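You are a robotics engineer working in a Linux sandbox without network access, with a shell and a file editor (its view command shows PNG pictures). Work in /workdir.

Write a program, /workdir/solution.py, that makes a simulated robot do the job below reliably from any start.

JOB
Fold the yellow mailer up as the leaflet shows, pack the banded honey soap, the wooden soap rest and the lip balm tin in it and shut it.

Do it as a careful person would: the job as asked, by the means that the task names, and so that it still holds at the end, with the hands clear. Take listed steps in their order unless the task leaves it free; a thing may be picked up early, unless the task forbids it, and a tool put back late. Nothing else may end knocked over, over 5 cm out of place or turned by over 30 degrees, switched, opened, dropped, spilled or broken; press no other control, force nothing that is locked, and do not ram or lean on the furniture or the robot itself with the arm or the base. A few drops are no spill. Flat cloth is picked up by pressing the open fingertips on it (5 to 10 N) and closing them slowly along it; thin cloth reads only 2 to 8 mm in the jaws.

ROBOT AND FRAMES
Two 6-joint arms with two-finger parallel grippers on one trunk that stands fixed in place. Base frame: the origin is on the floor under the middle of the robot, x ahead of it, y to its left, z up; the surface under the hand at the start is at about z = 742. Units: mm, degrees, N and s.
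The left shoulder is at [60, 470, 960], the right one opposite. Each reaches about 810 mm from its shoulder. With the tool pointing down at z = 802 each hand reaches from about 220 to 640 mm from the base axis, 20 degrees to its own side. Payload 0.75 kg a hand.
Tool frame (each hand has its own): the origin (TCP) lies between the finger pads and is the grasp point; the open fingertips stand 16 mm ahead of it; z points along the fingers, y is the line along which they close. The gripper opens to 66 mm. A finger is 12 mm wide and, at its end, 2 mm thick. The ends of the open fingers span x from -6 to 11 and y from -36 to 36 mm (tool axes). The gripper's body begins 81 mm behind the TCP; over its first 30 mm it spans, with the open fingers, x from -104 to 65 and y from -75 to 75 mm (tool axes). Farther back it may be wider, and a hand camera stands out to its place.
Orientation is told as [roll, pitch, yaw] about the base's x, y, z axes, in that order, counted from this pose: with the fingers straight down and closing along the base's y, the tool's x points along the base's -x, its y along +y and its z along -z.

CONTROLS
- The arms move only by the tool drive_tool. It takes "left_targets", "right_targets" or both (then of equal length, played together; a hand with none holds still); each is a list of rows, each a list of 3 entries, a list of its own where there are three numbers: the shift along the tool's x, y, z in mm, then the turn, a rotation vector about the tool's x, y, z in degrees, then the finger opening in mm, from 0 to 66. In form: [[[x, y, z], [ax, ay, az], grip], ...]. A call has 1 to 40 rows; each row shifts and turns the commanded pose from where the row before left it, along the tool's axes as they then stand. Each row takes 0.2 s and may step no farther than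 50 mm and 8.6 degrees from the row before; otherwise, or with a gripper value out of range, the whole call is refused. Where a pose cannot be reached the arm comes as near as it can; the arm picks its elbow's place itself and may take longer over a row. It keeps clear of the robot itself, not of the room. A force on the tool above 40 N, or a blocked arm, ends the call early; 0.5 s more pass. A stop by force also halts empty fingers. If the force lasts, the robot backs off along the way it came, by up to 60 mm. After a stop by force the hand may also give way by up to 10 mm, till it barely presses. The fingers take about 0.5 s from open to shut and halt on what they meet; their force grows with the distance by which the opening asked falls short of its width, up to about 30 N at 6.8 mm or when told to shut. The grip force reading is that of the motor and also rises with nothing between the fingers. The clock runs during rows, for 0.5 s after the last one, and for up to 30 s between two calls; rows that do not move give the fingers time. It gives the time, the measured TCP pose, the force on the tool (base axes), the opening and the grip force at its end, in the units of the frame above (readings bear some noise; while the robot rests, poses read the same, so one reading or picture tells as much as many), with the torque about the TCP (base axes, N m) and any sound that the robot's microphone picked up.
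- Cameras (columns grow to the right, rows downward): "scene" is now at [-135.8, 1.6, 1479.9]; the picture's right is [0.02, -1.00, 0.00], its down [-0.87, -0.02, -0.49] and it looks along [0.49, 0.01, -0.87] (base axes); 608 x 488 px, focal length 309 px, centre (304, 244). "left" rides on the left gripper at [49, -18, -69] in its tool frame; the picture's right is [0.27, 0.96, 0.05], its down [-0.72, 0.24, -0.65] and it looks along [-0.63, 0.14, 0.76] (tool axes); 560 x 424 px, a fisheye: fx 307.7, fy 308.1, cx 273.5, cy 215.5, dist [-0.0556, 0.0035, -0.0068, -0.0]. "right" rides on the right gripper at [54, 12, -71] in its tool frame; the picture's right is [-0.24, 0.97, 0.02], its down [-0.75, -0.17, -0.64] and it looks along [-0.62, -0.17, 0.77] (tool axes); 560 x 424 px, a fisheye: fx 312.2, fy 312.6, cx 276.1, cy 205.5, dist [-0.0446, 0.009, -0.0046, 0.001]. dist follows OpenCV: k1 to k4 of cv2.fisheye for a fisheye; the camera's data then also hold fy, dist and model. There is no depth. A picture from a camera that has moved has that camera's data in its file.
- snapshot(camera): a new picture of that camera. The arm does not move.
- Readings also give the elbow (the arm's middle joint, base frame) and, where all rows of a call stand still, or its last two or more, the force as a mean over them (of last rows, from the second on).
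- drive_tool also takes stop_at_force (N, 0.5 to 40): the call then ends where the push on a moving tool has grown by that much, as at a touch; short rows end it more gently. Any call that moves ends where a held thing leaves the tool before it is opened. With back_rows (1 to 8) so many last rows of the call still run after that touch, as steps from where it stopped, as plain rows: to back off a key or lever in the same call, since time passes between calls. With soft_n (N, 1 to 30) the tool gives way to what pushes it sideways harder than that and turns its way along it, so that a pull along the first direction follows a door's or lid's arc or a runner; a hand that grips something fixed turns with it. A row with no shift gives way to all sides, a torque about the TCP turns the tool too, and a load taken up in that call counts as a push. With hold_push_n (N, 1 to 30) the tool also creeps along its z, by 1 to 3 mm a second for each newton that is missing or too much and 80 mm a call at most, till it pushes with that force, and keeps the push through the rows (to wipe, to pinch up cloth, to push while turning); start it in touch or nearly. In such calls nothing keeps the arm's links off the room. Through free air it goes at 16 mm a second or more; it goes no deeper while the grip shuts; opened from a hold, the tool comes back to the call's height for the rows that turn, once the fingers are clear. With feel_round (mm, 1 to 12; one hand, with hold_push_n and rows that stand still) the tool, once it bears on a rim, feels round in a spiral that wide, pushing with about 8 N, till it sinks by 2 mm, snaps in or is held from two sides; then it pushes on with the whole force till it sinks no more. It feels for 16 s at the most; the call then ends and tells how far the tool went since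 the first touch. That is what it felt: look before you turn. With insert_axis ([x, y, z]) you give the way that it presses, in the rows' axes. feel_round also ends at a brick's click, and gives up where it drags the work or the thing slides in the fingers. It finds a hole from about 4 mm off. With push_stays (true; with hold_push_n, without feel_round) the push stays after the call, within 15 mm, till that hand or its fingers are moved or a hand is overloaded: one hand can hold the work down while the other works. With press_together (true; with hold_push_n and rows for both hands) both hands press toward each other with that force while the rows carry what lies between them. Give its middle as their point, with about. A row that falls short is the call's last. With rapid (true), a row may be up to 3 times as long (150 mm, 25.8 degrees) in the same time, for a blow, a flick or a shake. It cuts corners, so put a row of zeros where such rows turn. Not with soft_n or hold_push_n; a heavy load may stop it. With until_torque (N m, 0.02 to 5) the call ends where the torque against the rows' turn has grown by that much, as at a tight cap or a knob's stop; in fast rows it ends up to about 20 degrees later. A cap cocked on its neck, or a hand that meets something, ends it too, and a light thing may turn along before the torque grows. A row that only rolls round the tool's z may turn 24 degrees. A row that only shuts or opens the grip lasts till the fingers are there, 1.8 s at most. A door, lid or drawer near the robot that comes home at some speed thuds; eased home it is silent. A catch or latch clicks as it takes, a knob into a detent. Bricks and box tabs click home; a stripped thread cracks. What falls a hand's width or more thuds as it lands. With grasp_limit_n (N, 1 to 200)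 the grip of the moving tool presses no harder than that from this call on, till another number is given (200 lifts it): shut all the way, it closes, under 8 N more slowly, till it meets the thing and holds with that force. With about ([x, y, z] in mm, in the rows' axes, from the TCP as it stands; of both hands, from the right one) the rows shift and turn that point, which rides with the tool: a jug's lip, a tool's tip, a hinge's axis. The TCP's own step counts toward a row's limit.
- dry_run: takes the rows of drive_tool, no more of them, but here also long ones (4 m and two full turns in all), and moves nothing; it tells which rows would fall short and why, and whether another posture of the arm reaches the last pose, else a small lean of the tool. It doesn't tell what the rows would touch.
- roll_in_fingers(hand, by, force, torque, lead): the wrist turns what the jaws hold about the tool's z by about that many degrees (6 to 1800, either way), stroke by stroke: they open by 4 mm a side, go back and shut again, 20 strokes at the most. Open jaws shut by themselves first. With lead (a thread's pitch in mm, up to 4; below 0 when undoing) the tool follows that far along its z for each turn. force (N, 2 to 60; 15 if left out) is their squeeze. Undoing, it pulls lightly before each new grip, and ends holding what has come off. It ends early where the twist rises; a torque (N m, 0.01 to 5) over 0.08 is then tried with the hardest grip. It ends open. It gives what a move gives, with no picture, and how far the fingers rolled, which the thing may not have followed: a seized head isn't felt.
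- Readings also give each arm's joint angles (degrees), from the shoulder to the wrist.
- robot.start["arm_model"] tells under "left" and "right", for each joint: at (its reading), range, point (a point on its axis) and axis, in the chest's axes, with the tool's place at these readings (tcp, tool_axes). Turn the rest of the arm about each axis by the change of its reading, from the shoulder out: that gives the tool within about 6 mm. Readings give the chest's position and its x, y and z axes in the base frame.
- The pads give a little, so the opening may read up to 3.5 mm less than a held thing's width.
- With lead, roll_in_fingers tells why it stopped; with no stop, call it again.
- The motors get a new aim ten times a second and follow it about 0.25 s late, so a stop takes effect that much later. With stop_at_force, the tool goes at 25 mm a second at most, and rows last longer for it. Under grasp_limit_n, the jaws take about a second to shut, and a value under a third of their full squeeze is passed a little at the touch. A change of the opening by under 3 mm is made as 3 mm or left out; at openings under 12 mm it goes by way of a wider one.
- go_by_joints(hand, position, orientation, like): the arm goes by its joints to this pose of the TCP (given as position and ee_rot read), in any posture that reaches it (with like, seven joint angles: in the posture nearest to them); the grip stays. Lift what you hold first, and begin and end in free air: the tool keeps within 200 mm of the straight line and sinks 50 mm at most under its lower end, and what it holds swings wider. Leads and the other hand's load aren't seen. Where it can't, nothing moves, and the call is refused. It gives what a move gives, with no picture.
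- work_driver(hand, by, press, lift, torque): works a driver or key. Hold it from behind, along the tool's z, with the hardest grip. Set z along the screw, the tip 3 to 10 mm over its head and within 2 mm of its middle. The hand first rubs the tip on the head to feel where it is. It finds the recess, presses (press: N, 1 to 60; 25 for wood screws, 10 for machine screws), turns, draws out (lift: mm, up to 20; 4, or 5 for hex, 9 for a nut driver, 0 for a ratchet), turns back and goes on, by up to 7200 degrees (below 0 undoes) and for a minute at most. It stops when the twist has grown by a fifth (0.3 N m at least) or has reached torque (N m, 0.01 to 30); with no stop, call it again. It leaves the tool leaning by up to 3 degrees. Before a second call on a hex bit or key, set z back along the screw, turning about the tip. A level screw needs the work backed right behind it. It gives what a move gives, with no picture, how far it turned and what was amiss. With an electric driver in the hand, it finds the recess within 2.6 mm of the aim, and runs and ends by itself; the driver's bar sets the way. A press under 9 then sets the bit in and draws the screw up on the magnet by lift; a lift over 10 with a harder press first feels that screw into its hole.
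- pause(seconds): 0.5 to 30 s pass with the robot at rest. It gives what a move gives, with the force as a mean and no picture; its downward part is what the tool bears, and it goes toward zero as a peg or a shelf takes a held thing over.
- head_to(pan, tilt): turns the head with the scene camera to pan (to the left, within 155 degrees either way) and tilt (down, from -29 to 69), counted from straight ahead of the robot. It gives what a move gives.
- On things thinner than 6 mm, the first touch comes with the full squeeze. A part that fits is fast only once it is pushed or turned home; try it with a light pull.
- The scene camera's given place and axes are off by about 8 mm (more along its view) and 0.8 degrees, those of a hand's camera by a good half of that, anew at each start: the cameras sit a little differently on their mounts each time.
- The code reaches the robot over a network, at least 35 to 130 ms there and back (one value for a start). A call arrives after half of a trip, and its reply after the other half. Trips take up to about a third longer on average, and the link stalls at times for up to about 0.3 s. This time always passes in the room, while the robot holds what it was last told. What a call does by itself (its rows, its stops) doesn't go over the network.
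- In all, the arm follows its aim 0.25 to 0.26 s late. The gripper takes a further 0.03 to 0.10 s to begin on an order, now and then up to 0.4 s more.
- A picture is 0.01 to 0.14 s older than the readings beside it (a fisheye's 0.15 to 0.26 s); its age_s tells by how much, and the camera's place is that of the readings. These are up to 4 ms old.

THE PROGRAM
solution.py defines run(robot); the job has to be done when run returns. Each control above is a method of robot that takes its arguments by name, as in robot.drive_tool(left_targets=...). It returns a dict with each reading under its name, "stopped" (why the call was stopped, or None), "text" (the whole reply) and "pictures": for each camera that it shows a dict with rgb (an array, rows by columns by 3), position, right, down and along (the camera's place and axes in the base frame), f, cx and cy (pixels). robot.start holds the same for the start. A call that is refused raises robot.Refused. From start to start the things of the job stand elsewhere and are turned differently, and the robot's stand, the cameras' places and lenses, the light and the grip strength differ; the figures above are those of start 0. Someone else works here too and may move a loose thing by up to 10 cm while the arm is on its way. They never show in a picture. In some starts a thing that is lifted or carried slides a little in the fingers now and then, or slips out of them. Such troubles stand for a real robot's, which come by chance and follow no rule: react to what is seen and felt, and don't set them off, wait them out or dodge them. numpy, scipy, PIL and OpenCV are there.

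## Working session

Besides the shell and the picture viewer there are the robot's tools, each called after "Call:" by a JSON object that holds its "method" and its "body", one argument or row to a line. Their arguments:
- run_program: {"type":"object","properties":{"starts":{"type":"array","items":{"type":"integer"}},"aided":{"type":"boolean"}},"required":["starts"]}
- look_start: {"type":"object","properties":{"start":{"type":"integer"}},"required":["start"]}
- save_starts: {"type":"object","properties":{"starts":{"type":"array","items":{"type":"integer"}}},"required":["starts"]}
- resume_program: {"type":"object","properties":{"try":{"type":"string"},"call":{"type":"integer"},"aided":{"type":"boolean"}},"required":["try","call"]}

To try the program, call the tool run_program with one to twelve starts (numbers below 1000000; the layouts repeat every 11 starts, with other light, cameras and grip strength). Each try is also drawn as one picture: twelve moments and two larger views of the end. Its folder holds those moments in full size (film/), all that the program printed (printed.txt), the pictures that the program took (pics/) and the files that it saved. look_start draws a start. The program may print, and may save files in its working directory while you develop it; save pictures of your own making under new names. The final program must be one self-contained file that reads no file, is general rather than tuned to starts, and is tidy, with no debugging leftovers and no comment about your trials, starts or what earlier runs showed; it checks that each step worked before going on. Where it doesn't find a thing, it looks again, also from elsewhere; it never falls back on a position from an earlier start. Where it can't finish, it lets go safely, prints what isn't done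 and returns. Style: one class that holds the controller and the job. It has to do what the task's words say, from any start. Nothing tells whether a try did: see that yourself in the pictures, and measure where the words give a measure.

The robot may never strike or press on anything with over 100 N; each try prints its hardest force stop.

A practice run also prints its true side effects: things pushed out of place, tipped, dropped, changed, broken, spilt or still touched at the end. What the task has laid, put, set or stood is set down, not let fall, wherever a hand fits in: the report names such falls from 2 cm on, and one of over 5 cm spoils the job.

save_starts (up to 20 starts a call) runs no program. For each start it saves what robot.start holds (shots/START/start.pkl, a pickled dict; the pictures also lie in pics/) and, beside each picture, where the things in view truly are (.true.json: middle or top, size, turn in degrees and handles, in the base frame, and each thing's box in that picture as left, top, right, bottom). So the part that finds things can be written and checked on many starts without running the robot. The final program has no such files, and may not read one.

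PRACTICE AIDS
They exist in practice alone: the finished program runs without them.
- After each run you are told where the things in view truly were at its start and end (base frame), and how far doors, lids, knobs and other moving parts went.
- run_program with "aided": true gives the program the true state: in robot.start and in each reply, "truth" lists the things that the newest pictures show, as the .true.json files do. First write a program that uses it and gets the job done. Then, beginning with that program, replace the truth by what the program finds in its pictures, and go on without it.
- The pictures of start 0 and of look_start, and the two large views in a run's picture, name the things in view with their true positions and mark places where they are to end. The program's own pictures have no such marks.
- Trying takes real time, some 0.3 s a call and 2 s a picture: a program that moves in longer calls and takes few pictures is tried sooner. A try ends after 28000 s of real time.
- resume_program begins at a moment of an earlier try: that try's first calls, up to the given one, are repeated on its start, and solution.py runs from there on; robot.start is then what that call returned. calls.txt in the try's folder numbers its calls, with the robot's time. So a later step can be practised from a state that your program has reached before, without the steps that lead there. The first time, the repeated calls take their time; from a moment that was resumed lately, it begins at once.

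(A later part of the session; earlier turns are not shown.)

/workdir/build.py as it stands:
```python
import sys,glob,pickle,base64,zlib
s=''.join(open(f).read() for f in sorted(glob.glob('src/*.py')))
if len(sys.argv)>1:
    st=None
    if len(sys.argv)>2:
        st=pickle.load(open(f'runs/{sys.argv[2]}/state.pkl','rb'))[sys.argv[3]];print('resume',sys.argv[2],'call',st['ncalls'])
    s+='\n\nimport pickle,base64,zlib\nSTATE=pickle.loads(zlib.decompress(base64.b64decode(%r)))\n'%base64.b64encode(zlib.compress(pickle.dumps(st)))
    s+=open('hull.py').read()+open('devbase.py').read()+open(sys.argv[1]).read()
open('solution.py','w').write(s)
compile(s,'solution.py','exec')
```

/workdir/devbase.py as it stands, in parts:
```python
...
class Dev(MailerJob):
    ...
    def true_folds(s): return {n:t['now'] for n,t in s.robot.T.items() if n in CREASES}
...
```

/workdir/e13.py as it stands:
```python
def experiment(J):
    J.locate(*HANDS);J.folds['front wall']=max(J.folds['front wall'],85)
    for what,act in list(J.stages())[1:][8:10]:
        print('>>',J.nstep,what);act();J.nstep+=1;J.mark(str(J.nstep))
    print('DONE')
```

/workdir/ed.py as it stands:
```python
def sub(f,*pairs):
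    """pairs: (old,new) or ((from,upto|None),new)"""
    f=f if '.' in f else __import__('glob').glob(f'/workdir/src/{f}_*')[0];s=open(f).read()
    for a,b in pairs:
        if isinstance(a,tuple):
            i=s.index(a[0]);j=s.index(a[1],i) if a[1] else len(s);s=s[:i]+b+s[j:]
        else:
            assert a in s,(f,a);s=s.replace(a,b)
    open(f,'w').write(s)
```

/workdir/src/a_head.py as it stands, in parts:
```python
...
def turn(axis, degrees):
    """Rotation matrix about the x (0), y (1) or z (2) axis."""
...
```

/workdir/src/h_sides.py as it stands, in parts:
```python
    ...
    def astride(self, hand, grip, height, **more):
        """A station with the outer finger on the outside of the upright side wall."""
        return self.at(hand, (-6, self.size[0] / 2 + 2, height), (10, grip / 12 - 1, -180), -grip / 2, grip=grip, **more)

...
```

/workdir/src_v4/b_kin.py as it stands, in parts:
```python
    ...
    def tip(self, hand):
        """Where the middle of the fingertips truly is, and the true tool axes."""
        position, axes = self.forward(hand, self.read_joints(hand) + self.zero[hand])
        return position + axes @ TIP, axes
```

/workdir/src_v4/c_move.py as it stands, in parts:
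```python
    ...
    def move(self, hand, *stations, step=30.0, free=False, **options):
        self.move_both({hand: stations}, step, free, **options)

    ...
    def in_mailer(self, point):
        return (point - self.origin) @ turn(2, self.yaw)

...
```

```bash
cd /workdir && cat src/a_head.py src/c_move.py src/cc_box.py
```

```text
"""Folds a roll-end mailer from its flat blank, packs three things in it and shuts it."""
import re
from contextlib import suppress
from functools import partial
from itertools import product
from operator import itemgetter

import cv2
import numpy as np
from scipy.ndimage import map_coordinates
from scipy.optimize import least_squares
from scipy.spatial import cKDTree

HANDS = ("left", "right")
SIDE = {"left": 1.0, "right": -1.0}
OTHER = {"left": "right", "right": "left"}
TOOL_DOWN = np.diag([-1.0, 1.0, -1.0])
UP = np.array([0.0, 0.0, 1.0])

# The arm, in mm: shoulder, upper arm, forearm, wrist to TCP, and the fingertips in the tool frame.
SHOULDER = np.array([60.0, 470.0, 960.0])
UPPER_ARM = np.array([59.55, 0.0, 300.0])
FOREARM = 300.0
HAND = 199.7
TIP = np.array([2.5, 0.0, 16.0])
JOINT_LOW = np.array([-175.0, -104.0, 2.0, -175.0, -105.0, -175.0])
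JOINT_HIGH = np.array([175.0, 71.0, 178.0, 175.0, 126.0, 175.0])

TRUNK_CLEAR = 272.0  # the least x on the table at which a gripper that is turned sideways clears the trunk
JOINT_SLACK = np.array([0.08, 0.78, 0.42, 0.3, 0.3, 0.25])  # degrees that friction holds each joint back
JOINT_SPRING = np.array([1.1, 4.0, 3.7, 1.3, 1.8, 0.2])  # N m per degree

# The usual length, width and height of the things to pack, and the mat's colour.
SOAP, REST, TIN = "banded honey soap", "wooden soap rest", "lip balm tin"
THINGS = {SOAP: (74.0, 52.0, 21.5), REST: (84.0, 55.0, 17.0), TIN: (47.5, 47.5, 18.0)}
MAT = np.array([85.0, 112.0, 100.0])

TRIES = 6  # of each step
GAZES = ((3, 55), (25, 55), (-20, 55), (3, 40))  # the head's pan and tilt

CARD = 3.0
SIDE_CREASES = (" outer wall", " wall top", " inner wall")
CREASES = ("front wall", "back wall", "lid", "tuck flap") + tuple(
    f"{side} {part}" for side in HANDS
    for part in ("front ear", "back ear", "outer wall", "wall top", "inner wall", "lid wing"))


def cos(degrees):
    return np.cos(np.radians(degrees))


def sin(degrees):
    return np.sin(np.radians(degrees))


def turn(axis, degrees):
    """Rotation matrix about the x (0), y (1) or z (2) axis."""
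    c, s = cos(degrees), sin(degrees)
    i, j = (axis + 1) % 3, (axis + 2) % 3
    m = np.eye(3)
    m[i, i], m[i, j], m[j, i], m[j, j] = c, -s, s, c
    return m


def from_rotvec(degrees):
    return cv2.Rodrigues(np.radians(np.asarray(degrees, float)))[0]


def to_rotvec(matrix):
    axis = np.array([matrix[2, 1] - matrix[1, 2], matrix[0, 2] - matrix[2, 0], matrix[1, 0] - matrix[0, 1]]) / 2
    sine, cosine = np.linalg.norm(axis), (np.trace(matrix) - 1) / 2
    if cosine < -0.99:
        return np.degrees(cv2.Rodrigues(np.ascontiguousarray(matrix))[0].ravel())
    return np.degrees(axis * (np.arctan2(sine, cosine) / sine if sine > 1e-12 else 1.0))


def unit(v):
    v = np.asarray(v, float)
    return v / (np.linalg.norm(v, axis=-1, keepdims=True) + 1e-12)


def damped(errors, scale):
    """Errors for a fit, with those well over the scale counting for little."""
    return np.sign(errors) * scale * np.sqrt(np.log1p((errors / scale) ** 2))


class Unfinished(Exception):
    """A step of the job could not be done."""


class Hindered(Unfinished):
    """A move was cut short; the step may be tried again."""


class MailerJob:
    """The controller of the two arms and the job that they do."""

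    def __init__(self, robot):
        self.robot = robot
        self.reading = robot.start
        self.zero = {h: np.zeros(6) for h in HANDS}
        self.mount = {c: np.zeros(6) for c in HANDS + ("scene",)}
        self.command = {h: self.read_joints(h) for h in HANDS}
        self.aim = {h: self.read_joints(h) for h in HANDS}
        self.sag = {h: np.array([0.0, -0.6, 0.2, 0.0, 0.0, 0.0]) for h in HANDS}
        self.drag = {h: np.zeros(6) for h in HANDS}
        self.push = {h: np.zeros(3) for h in HANDS}
        self.grip = {h: 66.0 for h in HANDS}
        self.origin = np.array([350.0, 0.0, 742.0])
        self.yaw = 0.0
        self.home = np.array([380.0, 0.0])
        self.size = np.array([200.0, 108.0, 57.0])
        self.folds = dict.fromkeys(CREASES, 0.0)
        self.touches = []
        self.clicks = 0
        self.loose = set()
        self.agreed = 0.0
        self.model = self.make_model()
        self.gaze = GAZES[0]
        self.packed = {}
        self.in_vain = []

    def lowest(self, hand, q):
        """True height of the lowest corner of the shut fingertips at these motor angles."""
        position, axes = self.forward(hand, q + self.zero[hand])
        return (position + axes @ TIP)[2] - np.abs(axes[2, :2]) @ [5.0, 1.5]

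    def jacobian(self, hand, q):
        """Motion of the fingertips in mm per radian of each joint."""
        def tips(angles):
            position, axes = self.forward(hand, angles)
            return position + axes @ TIP
        return np.degrees([(tips(q + step) - tips(q)) / 0.01 for step in 0.01 * np.eye(6)]).T

    def joints_for(self, hand, tip, axes, near=None):
        """Motor angles that truly bring the fingertips to this pose."""
        near = np.array([0, 0, 0, 0, 60.0, 0]) if near is None else near
        return self.inverse(hand, tip - axes @ TIP, axes, near) - self.zero[hand]

    def aimed(self, hand):
        position, axes = self.forward(hand, self.aim[hand] + self.zero[hand])
        return position + axes @ TIP, axes

    def stretch(self, hand, tip, axes):
        """Distance from the shoulder to the wrist at this pose."""
        return np.linalg.norm(tip - axes @ TIP - axes[:, 2] * HAND - SHOULDER * [1, SIDE[hand], 1])

    # ------------------------------------------------------------------ motion

    def send(self, plans, **options):
        """Plays motor angles and openings, row by row."""
        plans = {hand: self.short_rows(hand, plan) for hand, plan in plans.items()}
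        first, count = 0, max(len(plan) for plan in plans.values())
        while first < count:
            targets = {}
            for hand, plan in plans.items():
                position, axes = self.forward(hand, self.command[hand])
                rows = []
                for k in range(first, min(first + 40, count)):
                    self.command[hand], self.grip[hand] = plan[min(k, len(plan) - 1)]
                    to, to_axes = self.forward(hand, self.command[hand])
                    rows.append([(axes.T @ (to - position)).tolist(), to_rotvec(axes.T @ to_axes).tolist(), float(self.grip[hand])])
                    position, axes = to, to_axes
                targets[hand + "_targets"] = rows
            self.reading = self.robot.drive_tool(**targets, **options)
            self.clicks += self.reading["text"].count("click")
            first += 40
            if self.reading["stopped"] or "out of reach" in self.reading["text"]:
                idle = {hand: [(self.command[hand], self.grip[hand])] for hand in HANDS if hand not in plans}
                self.command = {hand: self.read_joints(hand) for hand in HANDS}
                harmless = re.search(r"row (\d+).*held thing left", self.reading["text"])
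                if not harmless:
                    self.aim, self.push = dict(self.command), {hand: np.zeros(3) for hand in HANDS}
                    raise Hindered("a hand was stopped on its way")
                if idle:
                    self.send(idle)
                first += int(harmless.group(1)) - 41
                return self.send({hand: plan[min(first, len(plan) - 1):] for hand, plan in plans.items()}, **options)

    def short_rows(self, hand, plan):
        """The plan, with rows put in where one would step too far."""
        rows, last = [], self.command[hand]
        for q, grip in plan:
            (position, axes), (to, to_axes) = self.forward(hand, last), self.forward(hand, q)
            parts = int(max(np.linalg.norm(to - position) / 44, np.linalg.norm(to_rotvec(axes.T @ to_axes)) / 7)) + 1
            rows += [(last + (q - last) * (k + 1) / parts, grip) for k in range(parts)]
            last = q
        return rows

    def within_reach(self, hand, tip, axes):
        """These tool axes, with the wrist leant toward the arm as far as the arm's length calls for."""
        away = unit(tip - SHOULDER * [1, SIDE[hand], 1] - 250 * UP)
        while axes[:, 2] @ away < 0.99 and (self.stretch(hand, tip, axes) > 588 or self.joints_for(hand, tip, axes)[1] > 66):
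            axes = from_rotvec(0.4 * unit(np.cross(axes[:, 2], away))) @ axes
        return axes

    def motor_aim(self, hand):
        """What to ask of the motors so that the soft joints come to the aim and push as wanted."""
        q = self.aim[hand] + self.sag[hand] + JOINT_SLACK * self.drag[hand]
        if self.push[hand].any():
            q = q + self.jacobian(hand, self.aim[hand]).T @ self.push[hand] / 1000 / JOINT_SPRING
        return np.clip(q, JOINT_LOW, JOINT_HIGH)

    def plan(self, hand, stations, step):
        """Rows through the stations: dicts with any of tip, axes, grip, push, step and wait."""
        rows, grip = [], self.grip[hand]
        for station in stations:
            start, (tip, axes), push = self.aim[hand], self.aimed(hand), self.push[hand]
            to = station.get("tip", tip)
            to_axes = self.within_reach(hand, to, station.get("axes", axes))
            to_push = np.asarray(station.get("push", np.zeros(3) if "tip" in station else push), float)
            grip = station.get("grip", grip)
            swing = to_rotvec(axes.T @ to_axes)
            end = self.joints_for(hand, to, to_axes, start * [1, 1, 1, 0, 0, 0.5] + [0, 0, 0, 0, 60, 0])
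            wide = np.linalg.norm(swing) > 40 or np.abs(end - start)[3:].max() > 60
            turning = np.abs(end - start)[3:].sum() * 0.7 + np.abs(end - start)[:3].max() * 0.5 if wide else 0
            turning = max(turning, np.linalg.norm(swing))
            count = int(max(1, np.ceil(np.linalg.norm(to - tip) / station.get("step", step)), np.ceil(turning / 6)))
            for share in np.arange(1, count + 1) / count:
                if wide:
                    near = start + share * (end - start)
                    now = self.forward(hand, near + self.zero[hand])[1]
                else:
                    near, now = self.aim[hand], axes @ from_rotvec(share * swing)
                point = tip + share * (to - tip)
                q = self.joints_for(hand, point, self.within_reach(hand, point, now), near)
                self.drag[hand] = np.clip(self.drag[hand] + (q - self.aim[hand]) / 0.12, -1, 1)
                self.aim[hand], self.push[hand] = q, push + share * (to_push - push)
                rows.append((self.motor_aim(hand), grip))
            rows += [rows[-1]] * station.get("wait", 0)
        return rows

    def move_both(self, stations, step=30.0, free=False, **options):
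        """Takes each hand through its stations. After a move in free air the joints' sag is learnt."""
        self.send({hand: self.plan(hand, path, step) for hand, path in stations.items()}, **options)
        if free:
            for hand in stations:
                self.sag[hand] = self.sag[hand] + 0.6 * np.clip(self.aim[hand] - self.read_joints(hand), -0.8, 0.8)

    def move(self, hand, *stations, step=30.0, free=False, **options):
        self.move_both({hand: stations}, step, free, **options)

    def dwell(self, seconds):
        self.reading = self.robot.pause(seconds=seconds)

    def force(self, hand):
        return np.array(self.reading[hand + "_wrist_force"])

    def miss(self, hand):
        return self.tip(hand)[0] - self.aimed(hand)[0]

    def settle(self, hand, within=1.5):
        """Corrects the hand in free air until it is where it was sent."""
        for _ in range(3):
            if np.linalg.norm(self.miss(hand)) < within:
                break
            error = self.aim[hand] - self.read_joints(hand)
            self.drag[hand] = np.where(np.abs(error) > 0.07, np.sign(error), self.drag[hand] * 0.5)
            self.send({hand: [(self.motor_aim(hand), self.grip[hand])]})
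            self.sag[hand] = self.sag[hand] + 0.6 * np.clip(self.aim[hand] - self.read_joints(hand), -0.8, 0.8)

    @staticmethod
    def attitude(hand, ahead, inward, spin, back=0.0):
        """Tool axes: turned by spin about the vertical, the tips swung ahead and inward, then all tilted back.

        The angles are those of the left hand; the right hand gets their mirror image."""
        side = SIDE[hand]
        return turn(1, back) @ from_rotvec([-inward * side, -ahead, 0]) @ turn(2, spin * side) @ TOOL_DOWN

    def in_room(self, point):
        """From the mailer's frame (to its back, to its left, up; from the table under its middle) to the base frame."""
        return self.origin + np.asarray(point, float) @ turn(2, self.yaw).T

    def in_mailer(self, point):
        return (point - self.origin) @ turn(2, self.yaw)

    def at(self, hand, point, attitude, jaw=0.0, push=(0, 0, 0), **more):
        """A station in the mailer's frame, mirrored for the right hand.

        jaw picks the point between the fingertips that is meant, in mm along their line of closing."""
        mirror = np.array([1, SIDE[hand], 1])
        axes = turn(2, self.yaw) @ self.attitude(hand, *attitude)
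        point = self.in_room(mirror * point)
        axes = self.within_reach(hand, point - axes[:, 1] * jaw * SIDE[hand], axes)
        tip = point - axes[:, 1] * jaw * SIDE[hand]
        return dict(tip=tip, axes=axes, push=turn(2, self.yaw) @ (mirror * push), **more)

    def parked(self, hand):
        return dict(tip=np.array([290.0, 370.0 * SIDE[hand], 1030.0]), axes=self.attitude(hand, 0, 0, -45))

    def lookout(self, hand, height=165.0):
        """The hand's place at its own side, from which its camera sees the mailer."""
        tip = np.array([335.0, 265 * SIDE[hand] + 0.8 * self.origin[1], self.origin[2] + height])
        return dict(tip=tip, axes=self.attitude(hand, 5, 25, -75))

    def aside(self, *hands):
        """Lifts hands over the work and takes them to their lookouts."""
        paths = {h: [dict(tip=self.aimed(h)[0] + 30 * UP), self.lookout(h), dict(grip=66, wait=2)] for h in hands}
        self.move_both(paths, step=40, free=True)

    def park(self):
        self.move_both({h: [dict(tip=np.r_[self.aimed(h)[0][:2], 1030.0]), self.parked(h)] for h in HANDS}, step=40, free=True)

    def go_by_joints(self, hand, tip, axes):
        q = self.joints_for(hand, tip, axes)
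        position, axes = self.forward(hand, q)
        m = axes @ TOOL_DOWN
        angles = np.degrees([np.arctan2(m[2, 1], m[2, 2]), -np.arcsin(m[2, 0]), np.arctan2(m[1, 0], m[0, 0])])
        like = np.insert(q * np.where([1, 0, 0, 1, 0, 1], -SIDE[hand], 1), 2, 0)
        self.reading = self.robot.go_by_joints(hand=hand, position=position.tolist(), orientation=angles.tolist(), like=like.tolist())
        self.command[hand] = self.aim[hand] = self.read_joints(hand)

    def back_off(self):
        """After a move was cut short: lets go of the card and brings both hands to their lookouts in their usual posture."""
        for hand in HANDS:
            with suppress(Hindered):
                self.move(hand, dict(tip=self.tip(hand)[0], grip=max(self.grip[hand], 24), wait=2))
        for hand in sorted(HANDS, key=lambda h: -self.tip(h)[0][2]):
            lookout = self.lookout(hand)
            above = self.tip(hand)[0] + (8, 0, 100)
            for tip in (above, np.r_[lookout["tip"][:2], max(above[2], lookout["tip"][2] + 50)]):
                with suppress(Hindered):
                    self.move(hand, dict(tip=tip), step=12)
            with suppress(self.robot.Refused):
                self.go_by_joints(hand, lookout["tip"] + 50 * UP, lookout["axes"])

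    # ------------------------------------------------------------------ the mailer's shape

    @staticmethod
    def cut(size):
        """The measures of the blank that follow from the mailer's length, width and height."""
        length, width, height = size
        return dict(a=width / 2, b=length / 2, h=height, ear=0.44 * width + 2, lid=width - 4, lid_b=length / 2 - 12.4,
                    wing=0.86 * height, tuck=0.9 * height, tuck_b=length / 2 - 16, top=7.0, inner=height - 2.7)

    def pattern(self):
        """Each panel of the flat blank: its parent, a point of its crease, the way out from there, its corners."""
        c = self.cut(self.size)
        a, b, h, ear, lid, lid_b, wing, tuck_b = (c[k] for k in ("a", "b", "h", "ear", "lid", "lid_b", "wing", "tuck_b"))
        wall, top = a + h, b + h + c["top"]
        end = wall + lid + c["tuck"]

        def whole(half, mirror):
            return np.vstack([half, np.array(half[::-1]) * mirror])
        panels = {
            "base": (None, (0, 0), (1, 0), whole([(-a, b), (a, b)], (1, -1))),
            "front wall": ("base", (-a, 0), (-1, 0), whole([(-wall, b - 3), (-a, b - 3)], (1, -1))),
            "back wall": ("base", (a, 0), (1, 0), whole([(a, b - 3), (wall, b - 3)], (1, -1))),
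            "lid": ("back wall", (wall, 0), (1, 0), whole([(wall, lid_b), (wall + lid, lid_b)], (1, -1))),
            "tuck flap": ("lid", (wall + lid, 0), (1, 0), whole(
                [(wall + lid, tuck_b), (end - 20, tuck_b), (end - 6, tuck_b - 6), (end, tuck_b - 20)], (1, -1)))}
        back_ear = np.array([(a + 2.5, 0), (a + 2.5, ear - 4), (a + 6, ear), (a + 0.68 * h, ear),
                             (wall - 3.5, ear / 2), (wall - 1.7, 0)]) + (0, b - 3)
        sided = {
            "front ear": ("front wall", b - 3, back_ear * (-1, 1)),
            "back ear": ("back wall", b - 3, back_ear),
            "outer wall": ("base", b, whole([(a + 1.4, b), (a + 1.4, b + h)], (-1, 1))),
            "wall top": ("{} outer wall", b + h, whole([(a - 2.5, b + h), (a - 2.5, top)], (-1, 1))),
            "inner wall": ("{} wall top", top, whole([(a - 2.5, top), (a - 5.3, top + c["inner"])], (-1, 1))),
            "lid wing": ("lid", lid_b, np.array([(2, 0), (7, 0.36 * wing), (0.17 * lid, 0.6 * wing), (0.45 * lid, wing),
                                                 (0.79 * lid, wing), (lid - 6.4, 0)]) + (wall, lid_b))}
        for side, sign in SIDE.items():
            for part, (parent, crease, corners) in sided.items():
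                panels[f"{side} {part}"] = parent.format(side), (0, sign * crease), (0, sign), corners * (1, sign)
        return panels

    def make_model(self):
        """Points round each panel of the blank, with the edge's direction and outward normal, and the panels' bounds."""
        pattern, rows = self.pattern(), []
        bounds = np.zeros((len(pattern), 8, 3))
        for panel, (_, _, _, corners) in enumerate(pattern.values()):
            for k, (start, end) in enumerate(zip(corners, np.roll(corners, -1, 0))):
                along, length = unit(end - start), np.linalg.norm(end - start)
                out = along[::-1] * (1, -1)
                out *= np.sign(out @ (start - corners.mean(0)))
                bounds[panel, k] = *out, -out @ start
                count = int(length / 11) + 1
                rows += [(panel, share and length / count, *(start + share * (end - start)), *along, *out)
                         for share in np.r_[0, (np.arange(count) + 0.5) / count]]
        rows = np.array(rows)
        return dict(pattern=pattern, bounds=bounds, panel=rows[:, 0].astype(int), length=rows[:, 1], flat=rows[:, 2:].reshape(-1, 3, 2))

    def state(self):
        return np.r_[self.origin[:2], self.yaw, [self.folds[name] for name in CREASES]]

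    def adopt(self, state):
        self.origin, self.yaw, self.folds = np.r_[state[:2], self.origin[2]], state[2], dict(zip(CREASES, state[3:]))

    def frames(self, state):
        """Each panel's axes and shift in the base frame. state holds x, y, yaw and the creases' angles."""
        folds = dict(zip(CREASES, state[3:]), base=0.0)
        frames = {None: (turn(2, state[2]), np.r_[state[:2], self.origin[2] + CARD / 2])}
        for name, (parent, point, out, _) in self.model["pattern"].items():
            axes, shift = frames[parent]
            swung = axes @ (turn(1, -out[0] * folds[name]) if out[0] else turn(0, out[1] * folds[name]))
            frames[name] = swung, shift + (axes - swung)[:, :2] @ point
        del frames[None]
        return [np.array(part) for part in zip(*frames.values())]

    def outline(self, frames):
        """The model's points, the edges' directions and outward normals and the panels' normals, in the base frame."""
        axes, shift = (part[self.model["panel"]] for part in frames)
        points, along, out = np.einsum("nij,nkj->kni", axes[:, :, :2], self.model["flat"])
        return points + shift, along, out, axes[:, :, 2]

    def first_hit(self, frames, eye, rays):
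        """How far each ray runs before it meets a panel."""
        axes, shift = frames
        start, way = np.einsum("pi,pij->pj", eye - shift, axes), rays @ axes
        far = -start[:, 2:] / (way[..., 2] + 1e-9)
        spots = start[:, None, :2] + far[..., None] * way[..., :2]
        bounds = self.model["bounds"]
        inside = (spots @ bounds[..., :2].transpose(0, 2, 1) + bounds[:, None, :, 2] < 1).all(2)
        return np.where(inside & (far > 0), far, np.inf).min(0)
```

```bash
cd /workdir && python3 - <<'E'
from ed import sub
sub('h',('''                return self.move(hand, self.astride(hand, 10, 16, step=4))
''','''                return self.move(hand, self.astride(hand, 10, 16, step=4))
            self.move(hand, self.astride(hand, 10, 14, step=4), dict(grip=4, wait=12), dict(grip=9.7, wait=10))
'''))
E
python3 build.py e13.py 101_start162 8
```

```text
resume 101_start162 call 318
```

Call:
{"method": "resume_program", "body": {
  "try": "101_start162",
  "call": 296,
  "aided": true
}}

```text
start 162: the program ran to its end; ended at 796 s after 33 calls; force stops 0; side effects: none; picture: runs/110_start162/film.png
truly, at the start (base frame, mm): yellow mailer middle [359.0, 61.0, 737.0], turned -83.0 degrees; banded honey soap middle [392.0, 392.0, 746.0], turned 99.0 degrees; yellow mailer inside top [363.0, 61.0, 739.0], turned -83.0 degrees; wooden soap rest middle [529.0, -192.0, 744.0], turned -116.0 degrees; lip balm tin middle [343.0, -193.0, 745.0], turned -103.0 degrees; yellow mailer right inner wall middle [381.0, -124.0, 737.0], turned to 0.0 degrees (shut 90.0, open 0.0); yellow mailer right wall top middle [377.0, -94.0, 737.0], turned to 0.0 degrees (shut 90.0, open 0.0); yellow mailer right outer wall middle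 [374.0, -63.0, 737.0], turned to -0.0 degrees (shut 90.0, open 0.0); yellow mailer left outer wall middle [345.0, 184.0, 737.0], turned to -0.0 degrees (shut 90.0, open 0.0); yellow mailer left back ear middle [426.0, 186.0, 737.0], turned to 0.0 degrees (shut 90.0, open 0.0); yellow mailer left wall top middle [341.0, 215.0, 737.0], turned to 0.0 degrees (shut 90.0, open 0.0); yellow mailer left inner wall middle [337.0, 246.0, 737.0], turned to 0.0 degrees (shut 90.0, open 0.0); yellow mailer right back ear middle [453.0, -46.0, 737.0], turned to 0.0 degrees (shut 90.0, open 0.0); yellow mailer right front ear middle [292.0, -65.0, 737.0], turned to -0.0 degrees (shut 90.0, open 0.0); yellow mailer left front ear middle [265.0, 167.0, 737.0], turned to -0.0 degrees (shut 90.0, open 0.0); yellow mailer back wall middle [441.0, 70.0, 737.0], turned to -0.0 degrees (shut 90.0, open 0.0)
truly, at the end (base frame, mm): yellow mailer middle [388.0, 0.0, 737.0], turned -92.0 degrees; banded honey soap middle [392.0, 392.0, 746.0], turned 99.0 degrees; yellow mailer inside top [392.0, 0.0, 739.0], turned -92.0 degrees; wooden soap rest middle [549.0, -214.0, 744.0], turned 1.0 degrees; lip balm tin middle [341.0, -299.0, 745.0], turned -64.0 degrees; yellow mailer right inner wall middle [384.0, -165.0, 796.0], turned to 1.3 degrees (shut 90.0, open 0.0); yellow mailer left wall top middle [391.0, 130.0, 784.0], turned to 50.8 degrees (shut 90.0, open 0.0); yellow mailer right wall top middle [384.0, -142.0, 775.0], turned to 1.2 degrees (shut 90.0, open 0.0); yellow mailer left inner wall middle [391.0, 102.0, 793.0], turned to 65.9 degrees (shut 90.0, open 0.0); yellow mailer right lid wing middle [462.0, -108.0, 844.0], turned to 0.1 degrees (shut 90.0, open 0.0); yellow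 mailer left lid wing middle [468.0, 103.0, 844.0], turned to -1.2 degrees (shut 90.0, open 0.0); yellow mailer left outer wall middle [391.0, 114.0, 759.0], turned to 51.6 degrees (shut 90.0, open 0.0); yellow mailer right outer wall middle [385.0, -118.0, 755.0], turned to 40.1 degrees (shut 90.0, open 0.0); yellow mailer left front ear middle [359.0, 94.0, 765.0], turned to 89.0 degrees (shut 90.0, open 0.0); yellow mailer right front ear middle [354.0, -92.0, 765.0], turned to 91.8 degrees (shut 90.0, open 0.0); yellow mailer left back ear middle [427.0, 92.0, 768.0], turned to 89.0 degrees (shut 90.0, open 0.0)
truly, parts that move: yellow mailer right inner wall turns from 90 (shut) to 0 (open) degrees: 0 at the start, 0 to 1.4 on the way, 1.3 at the end; yellow mailer right wall top turns from 90 (shut) to 0 (open) degrees: 0 at the start, 0 to 1.4 on the way, 1.2 at the end; yellow mailer right outer wall turns from 90 (shut) to 0 (open) degrees: -0 at the start, -0 to 44.1 on the way, 40.1 at the end; yellow mailer left outer wall turns from 90 (shut) to 0 (open) degrees: -0 at the start, -0 to 90.5 on the way, 51.6 at the end; yellow mailer left back ear turns from 90 (shut) to 0 (open) degrees: 0 at the start, 0 to 91.4 on the way, 89 at the end; yellow mailer left wall top turns from 90 (shut) to 0 (open) degrees: 0 at the start, 0 to 88.1 on the way, 50.8 at the end; yellow mailer left inner wall turns from 90 (shut) to 0 (open) degrees: 0 at the start, 0 to 110.8 on the way, 65.9 at the end; yellow mailer right back ear turns from 90 (shut) to 0 (open) degrees: 0 at the start, 0 to 91.1 on the way, 87 at the end
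```

```bash
cd /workdir && cut -c1-230 runs/110_start162/printed.txt; cat runs/110_start162/calls.txt | tail -36 | cut -c1-150
```

```text
321 loc a0.85 388,-3,1 fw84 bw63 low46 lwt1 row44 rwt3
>> 8 lock the left side
323 back_wall: R[ 27 -97  31] m[ 2 -3  1] F[2 2 4] g2:24 <fp0/rbe -1,fm-0/rbe 0> box[ 1 -2  0] y-1 t0 BW90.8 bw=91 fw=88 lbe=91 lfe=94 low=45 rbe=88 rfe=92 row=44
325 loc a0.72 388,-6,0 fw85 bw90 low44 lwt3 row45 rwt3
327 roll_side: L[  1 110  73] m[7 6 2] F[-2  7  5] g65:0 <fp-0/liw -1> box[ 6 -6  0] y-0 t0 BW90.9 liw=14 llw=-4 low=90 lwt=34 rbe=90
328 roll_side: L[ 3 96 51] m[9 1 4] F[0 2 5] g66:0 <fp0/liw 0> box[ 6 -6  0] y-0 t0 BW90.9 liw=44 llw=-1 lwt=68
329 roll_side: L[-3 89 41] m[3 0 1] F[ 2 -4  0] g21:3 <fp0/liw 1,fm-0/low -1,fm15/lwt -0> BW90.9 lbe=89 lfe=90 liw=64 low=88 lwt=85 rbe=88
330 roll_side: L[-2 81 15] m[4 0 2] F[-1  1  2] g36:1 <fp-0/liw 1,fm-0/low -0> BW90.9 liw=62 lwt=88
  !! 331 drive_tool ['stopped in row 4 (left hand): the held thing left the tool']
  !! 333 drive_tool ['stopped in row 8 (left hand): the held thing left the tool']
335 lock_side: L[-7 96 13] m[-1  1 -1] F[ 2 -3 -1] g11:1 <fp-0/liw 0,fm0/lfe 2,fm0/low -0> box[-2  2  0] y-0 t0 liw=109 low=90 lwt=69
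336 lock_side: L[-14 101   8] m[ -8   7 -12] F[ 1 -2  1] g11:1 <fp-0/liw 0,fm0/low 1> box[-5  6  0] y-0 t0 
337 lock_side: L[-10 100   5] m[-4  6 -9] F[-2  1  1] g10:1 <fp-0/base 1,fp3/liw 1,fm0/base 1,fm0/lfe 2,fm0/low -0> box[-3  6  0] y-1 t0 row=42
338 lock_side: L[-16 103   7] m[-10   9 -13] F[ 0 -2  2] g11:2 <fp0/liw 0,fm0/low 1> box[-7  8  0] y-0 t0 
339 lock_side: L[ -9 101   5] m[-3  6 -9] F[-2  2  0] g10:2 <fp-0/base 1,fp0/liw 1,fm-0/base 2,fm-0/lfe 2,fm-0/low -1,fm57/lwt 3> box[-4  7  0] y-1 t0 
340 lock_side: L[-17 103   4] m[-11   9 -17] F[ 1 -3  1] g11:2 <fp0/base 1,fp3/liw 1,fm-0/base 2,fm-0/low 0> box[-8  9  0] y-0 t0 
341 lock_side: L[-10  99   4] m[ -4   5 -10] F[-1  1  1] g9:7 <fp0/base 1,fp3/liw 1,fm-0/base 1,fm3/lfe 2,fm-0/low -1,fm57/lwt 2> box[-4  6  0] y-1 t0 
342 lock_side: L[-18 104   4] m[-12  10 -19] F[ 2 -4  6] g11:2 <fp0/base 1,fp3/liw 1,fm0/base 2,fm0/low 1> box[-9  9  0] y-0 t0 
343 lock_side: L[-10 100   5] m[-4  5 -9] F[-2  2  2] g10:2 <fp0/base 1,fp0/liw 1,fm0/base 1,fm3/lfe 2,fm0/low -1,fm51/lwt 3> box[-4  6  0] y-1 t0 
344 lock_side: L[-19 104   4] m[-13  10 -20] F[ 2 -5  9] g10:2 <fp0/base 0,fp3/liw 0,fm0/base 2,fm-0/low 1,fm51/lwt 3> box[-10   9   0] y-0 t0 
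345 lock_side: L[-9 99  5] m[-3  5 -9] F[-1  1  1] g10:1 <fp0/base 1,fp0/liw 1,fm-0/base 1,fm-0/lfe 2,fm-0/low -1,fm57/lwt 2> box[-3  6  0] y-1 t0 row=40
346 lock_side: L[-8 97 82] m[-2  3 -7] F[ 0  0 -1] g66:0 <> box[-2  5  0] y-2 t0 liw=66 low=52 lwt=51
351 loc a0.81 385,-1,-2 fw85 bw78 low53 row41 rwt2 VERR liw90/66 lwt90/51
EXC Unfinished('the left side wall sprang open again') [('step', 'MailerJob.step(s,what,a,done,**k)'), ('step', 'act()'), ('a', 'try: act()'), ('act', 'raise Unfinished(f"the {hand} side wall sprang ope')]
.                                                                                                                                                                                                                                     
294 679.0 s snapshot
295 679.1 s snapshot
296 679.2 s snapshot
297 679.3 s snapshot
298 679.4 s snapshot
299 679.4 s snapshot
300 685.6 s drive_tool
301 688.4 s drive_tool
302 688.5 s snapshot
303 688.5 s snapshot
304 694.2 s drive_tool
305 698.7 s drive_tool
306 700.8 s drive_tool
307 708.2 s drive_tool
308 710.2 s drive_tool
309 711.9 s drive_tool
310 712.7 s drive_tool
311 715.7 s drive_tool
312 716.4 s drive_tool
313 717.3 s drive_tool
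314 722.3 s drive_tool
315 728.4 s drive_tool
316 734.0 s drive_tool
317 744.7 s drive_tool
318 749.9 s drive_tool
319 760.5 s drive_tool
320 765.7 s drive_tool
321 771.9 s drive_tool
322 777.1 s drive_tool
323 783.7 s drive_tool
324 787.8 s drive_tool
325 790.5 s drive_tool
326 795.8 s drive_tool
327 795.9 s snapshot
328 795.9 s snapshot
329 796.0 s snapshot
```

```bash
cd /workdir
cat > e14.py <<'E'
def experiment(J):
    h='left';Dev.verbose=0
    def p(t):
        F=J.true_folds();print(t,[F.get('left '+k) for k in('outer wall','wall top','inner wall','front ear','back ear')],F.get('front wall'),F.get('back wall'),J.reading['left_grip_width'],J.reading['left_finger_force'],J.in_mailer(J.tip(h)[0]).round(),(turn(2,-J.yaw)@J.tip(h)[1][:,1]*57).round(),J.reading['time'])
    J.reading=J.robot.start;p('start')
    c=J.clicks
    for g,w in ((6.5,4),(6.5,15),(6.5,15),(9.7,15),(0,15),(8.6,15),(3,15),(9.2,15),(0,15),(10.2,15)):
        J.move(h,dict(grip=g,wait=w));p(g)
        if J.clicks>=c+2: break
E
python3 build.py e14.py 109_start162 rolled
```

```text
resume 109_start162 call 332
```

Call:
{"method": "resume_program", "body": {
  "try": "110_start162",
  "call": 313,
  "aided": true
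}}

```text
start 162: the program ran to its end; ended at 763 s after 10 calls; force stops 0; side effects: gift right back ear is still touched; gift left side is still touched; gift left inner is still touched; picture: runs/111_start162/film.png
truly, at the start (base frame, mm): yellow mailer middle [359.0, 61.0, 737.0], turned -83.0 degrees; banded honey soap middle [392.0, 392.0, 746.0], turned 99.0 degrees; yellow mailer inside top [363.0, 61.0, 739.0], turned -83.0 degrees; wooden soap rest middle [529.0, -192.0, 744.0], turned -116.0 degrees; lip balm tin middle [343.0, -193.0, 745.0], turned -103.0 degrees; yellow mailer right inner wall middle [381.0, -124.0, 737.0], turned to 0.0 degrees (shut 90.0, open 0.0); yellow mailer right wall top middle [377.0, -94.0, 737.0], turned to 0.0 degrees (shut 90.0, open 0.0); yellow mailer right outer wall middle [374.0, -63.0, 737.0], turned to -0.0 degrees (shut 90.0, open 0.0); yellow mailer left outer wall middle [345.0, 184.0, 737.0], turned to -0.0 degrees (shut 90.0, open 0.0); yellow mailer left back ear middle [426.0, 186.0, 737.0], turned to 0.0 degrees (shut 90.0, open 0.0); yellow mailer left wall top middle [341.0, 215.0, 737.0], turned to 0.0 degrees (shut 90.0, open 0.0); yellow mailer left inner wall middle [337.0, 246.0, 737.0], turned to 0.0 degrees (shut 90.0, open 0.0); yellow mailer right back ear middle [453.0, -46.0, 737.0], turned to 0.0 degrees (shut 90.0, open 0.0); yellow mailer right front ear middle [292.0, -65.0, 737.0], turned to -0.0 degrees (shut 90.0, open 0.0); yellow mailer left front ear middle [265.0, 167.0, 737.0], turned to -0.0 degrees (shut 90.0, open 0.0); yellow mailer back wall middle [441.0, 70.0, 737.0], turned to -0.0 degrees (shut 90.0, open 0.0)
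truly, at the end (base frame, mm): yellow mailer middle [388.0, -1.0, 737.0], turned -91.0 degrees; banded honey soap middle [392.0, 392.0, 746.0], turned 99.0 degrees; yellow mailer inside top [392.0, -1.0, 739.0], turned -91.0 degrees; wooden soap rest middle [549.0, -214.0, 744.0], turned 1.0 degrees; lip balm tin middle [341.0, -299.0, 745.0], turned -64.0 degrees; yellow mailer left outer wall middle [389.0, 96.0, 765.0], turned to 89.9 degrees (shut 90.0, open 0.0); yellow mailer left inner wall middle [389.0, 88.0, 768.0], turned to 109.2 degrees (shut 90.0, open 0.0); yellow mailer left front ear middle [358.0, 93.0, 765.0], turned to 89.5 degrees (shut 90.0, open 0.0); yellow mailer right back ear middle [417.0, -96.0, 763.0], turned to 87.5 degrees (shut 90.0, open 0.0); yellow mailer left wall top middle [389.0, 92.0, 794.0], turned to 69.4 degrees (shut 90.0, open 0.0); yellow mailer right outer wall middle [387.0, -118.0, 756.0], turned to 43.4 degrees (shut 90.0, open 0.0); yellow mailer left back ear middle [419.0, 92.0, 763.0], turned to 89.5 degrees (shut 90.0, open 0.0); yellow mailer right wall top middle [386.0, -140.0, 778.0], turned to 1.3 degrees (shut 90.0, open 0.0); yellow mailer right front ear middle [355.0, -93.0, 765.0], turned to 91.9 degrees (shut 90.0, open 0.0); yellow mailer right inner wall middle [386.0, -162.0, 800.0], turned to 1.3 degrees (shut 90.0, open 0.0); yellow mailer right lid wing middle [439.0, -107.0, 846.0], turned to 0.1 degrees (shut 90.0, open 0.0)
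truly, parts that move: yellow mailer right inner wall turns from 90 (shut) to 0 (open) degrees: 0 at the start, 0 to 1.4 on the way, 1.3 at the end; yellow mailer right wall top turns from 90 (shut) to 0 (open) degrees: 0 at the start, 0 to 1.4 on the way, 1.3 at the end; yellow mailer right outer wall turns from 90 (shut) to 0 (open) degrees: -0 at the start, -0 to 44.1 on the way, 43.4 at the end; yellow mailer left outer wall turns from 90 (shut) to 0 (open) degrees: -0 at the start, -0 to 90.5 on the way, 89.9 at the end; yellow mailer left back ear turns from 90 (shut) to 0 (open) degrees: 0 at the start, 0 to 91.4 on the way, 89.5 at the end; yellow mailer left wall top turns from 90 (shut) to 0 (open) degrees: 0 at the start, 0 to 88.1 on the way, 69.4 at the end; yellow mailer left inner wall turns from 90 (shut) to 0 (open) degrees: 0 at the start, 0 to 110.7 on the way, 109.2 at the end; yellow mailer right back ear turns from 90 (shut) to 0 (open) degrees: 0 at the start, 0 to 91.1 on the way, 87.5 at the end
```

```bash
cd /workdir && cut -c1-200 runs/111_start162/printed.txt
```

```text
start [89.9, 69.3, 109.4, 89.5, 89.5] None None 10.6 1.3 [-7. 95. 13.] [ -0. -57.  -0.] 717.3
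6.5 [90.0, 69.4, 110.6, 89.5, 89.5] None None 8.6 14.6 [-7. 97. 13.] [ -0. -57.  -0.] 719.5
6.5 [90.0, 69.4, 110.6, 89.5, 89.5] None None 8.6 15.1 [-7. 97. 13.] [ -0. -57.  -0.] 723.2
6.5 [90.0, 69.4, 110.6, 89.5, 89.5] None None 8.6 15.0 [-7. 97. 13.] [ -0. -57.  -0.] 727.0
9.7 [90.0, 69.4, 110.6, 89.5, 89.5] None None 8.7 8.3 [-7. 97. 13.] [ -0. -57.  -1.] 730.8
0 [90.0, 69.4, 110.6, 89.5, 89.5] None None 8.7 8.4 [-7. 97. 13.] [ -0. -57.  -1.] 739.3
8.6 [90.0, 69.4, 110.6, 89.5, 89.5] None None 8.7 8.7 [-7. 97. 13.] [ -0. -57.  -1.] 743.1
3 [90.0, 69.4, 110.6, 89.5, 89.5] None None 8.7 8.4 [-7. 97. 13.] [ -0. -57.  -1.] 751.7
9.2 [90.0, 69.4, 110.6, 89.5, 89.5] None None 8.9 5.2 [-7. 97. 13.] [ -1. -57.  -1.] 755.4
0 [90.0, 69.4, 110.7, 89.5, 89.5] None None 8.4 24.0 [-7. 97. 13.] [ -1. -57.  -1.] 759.2
10.2 [89.9, 69.4, 109.2, 89.5, 89.5] None None 10.6 1.5 [-8. 97. 13.] [ -0. -57.  -1.] 763.1
.                                                                                                                                                                                                       
```

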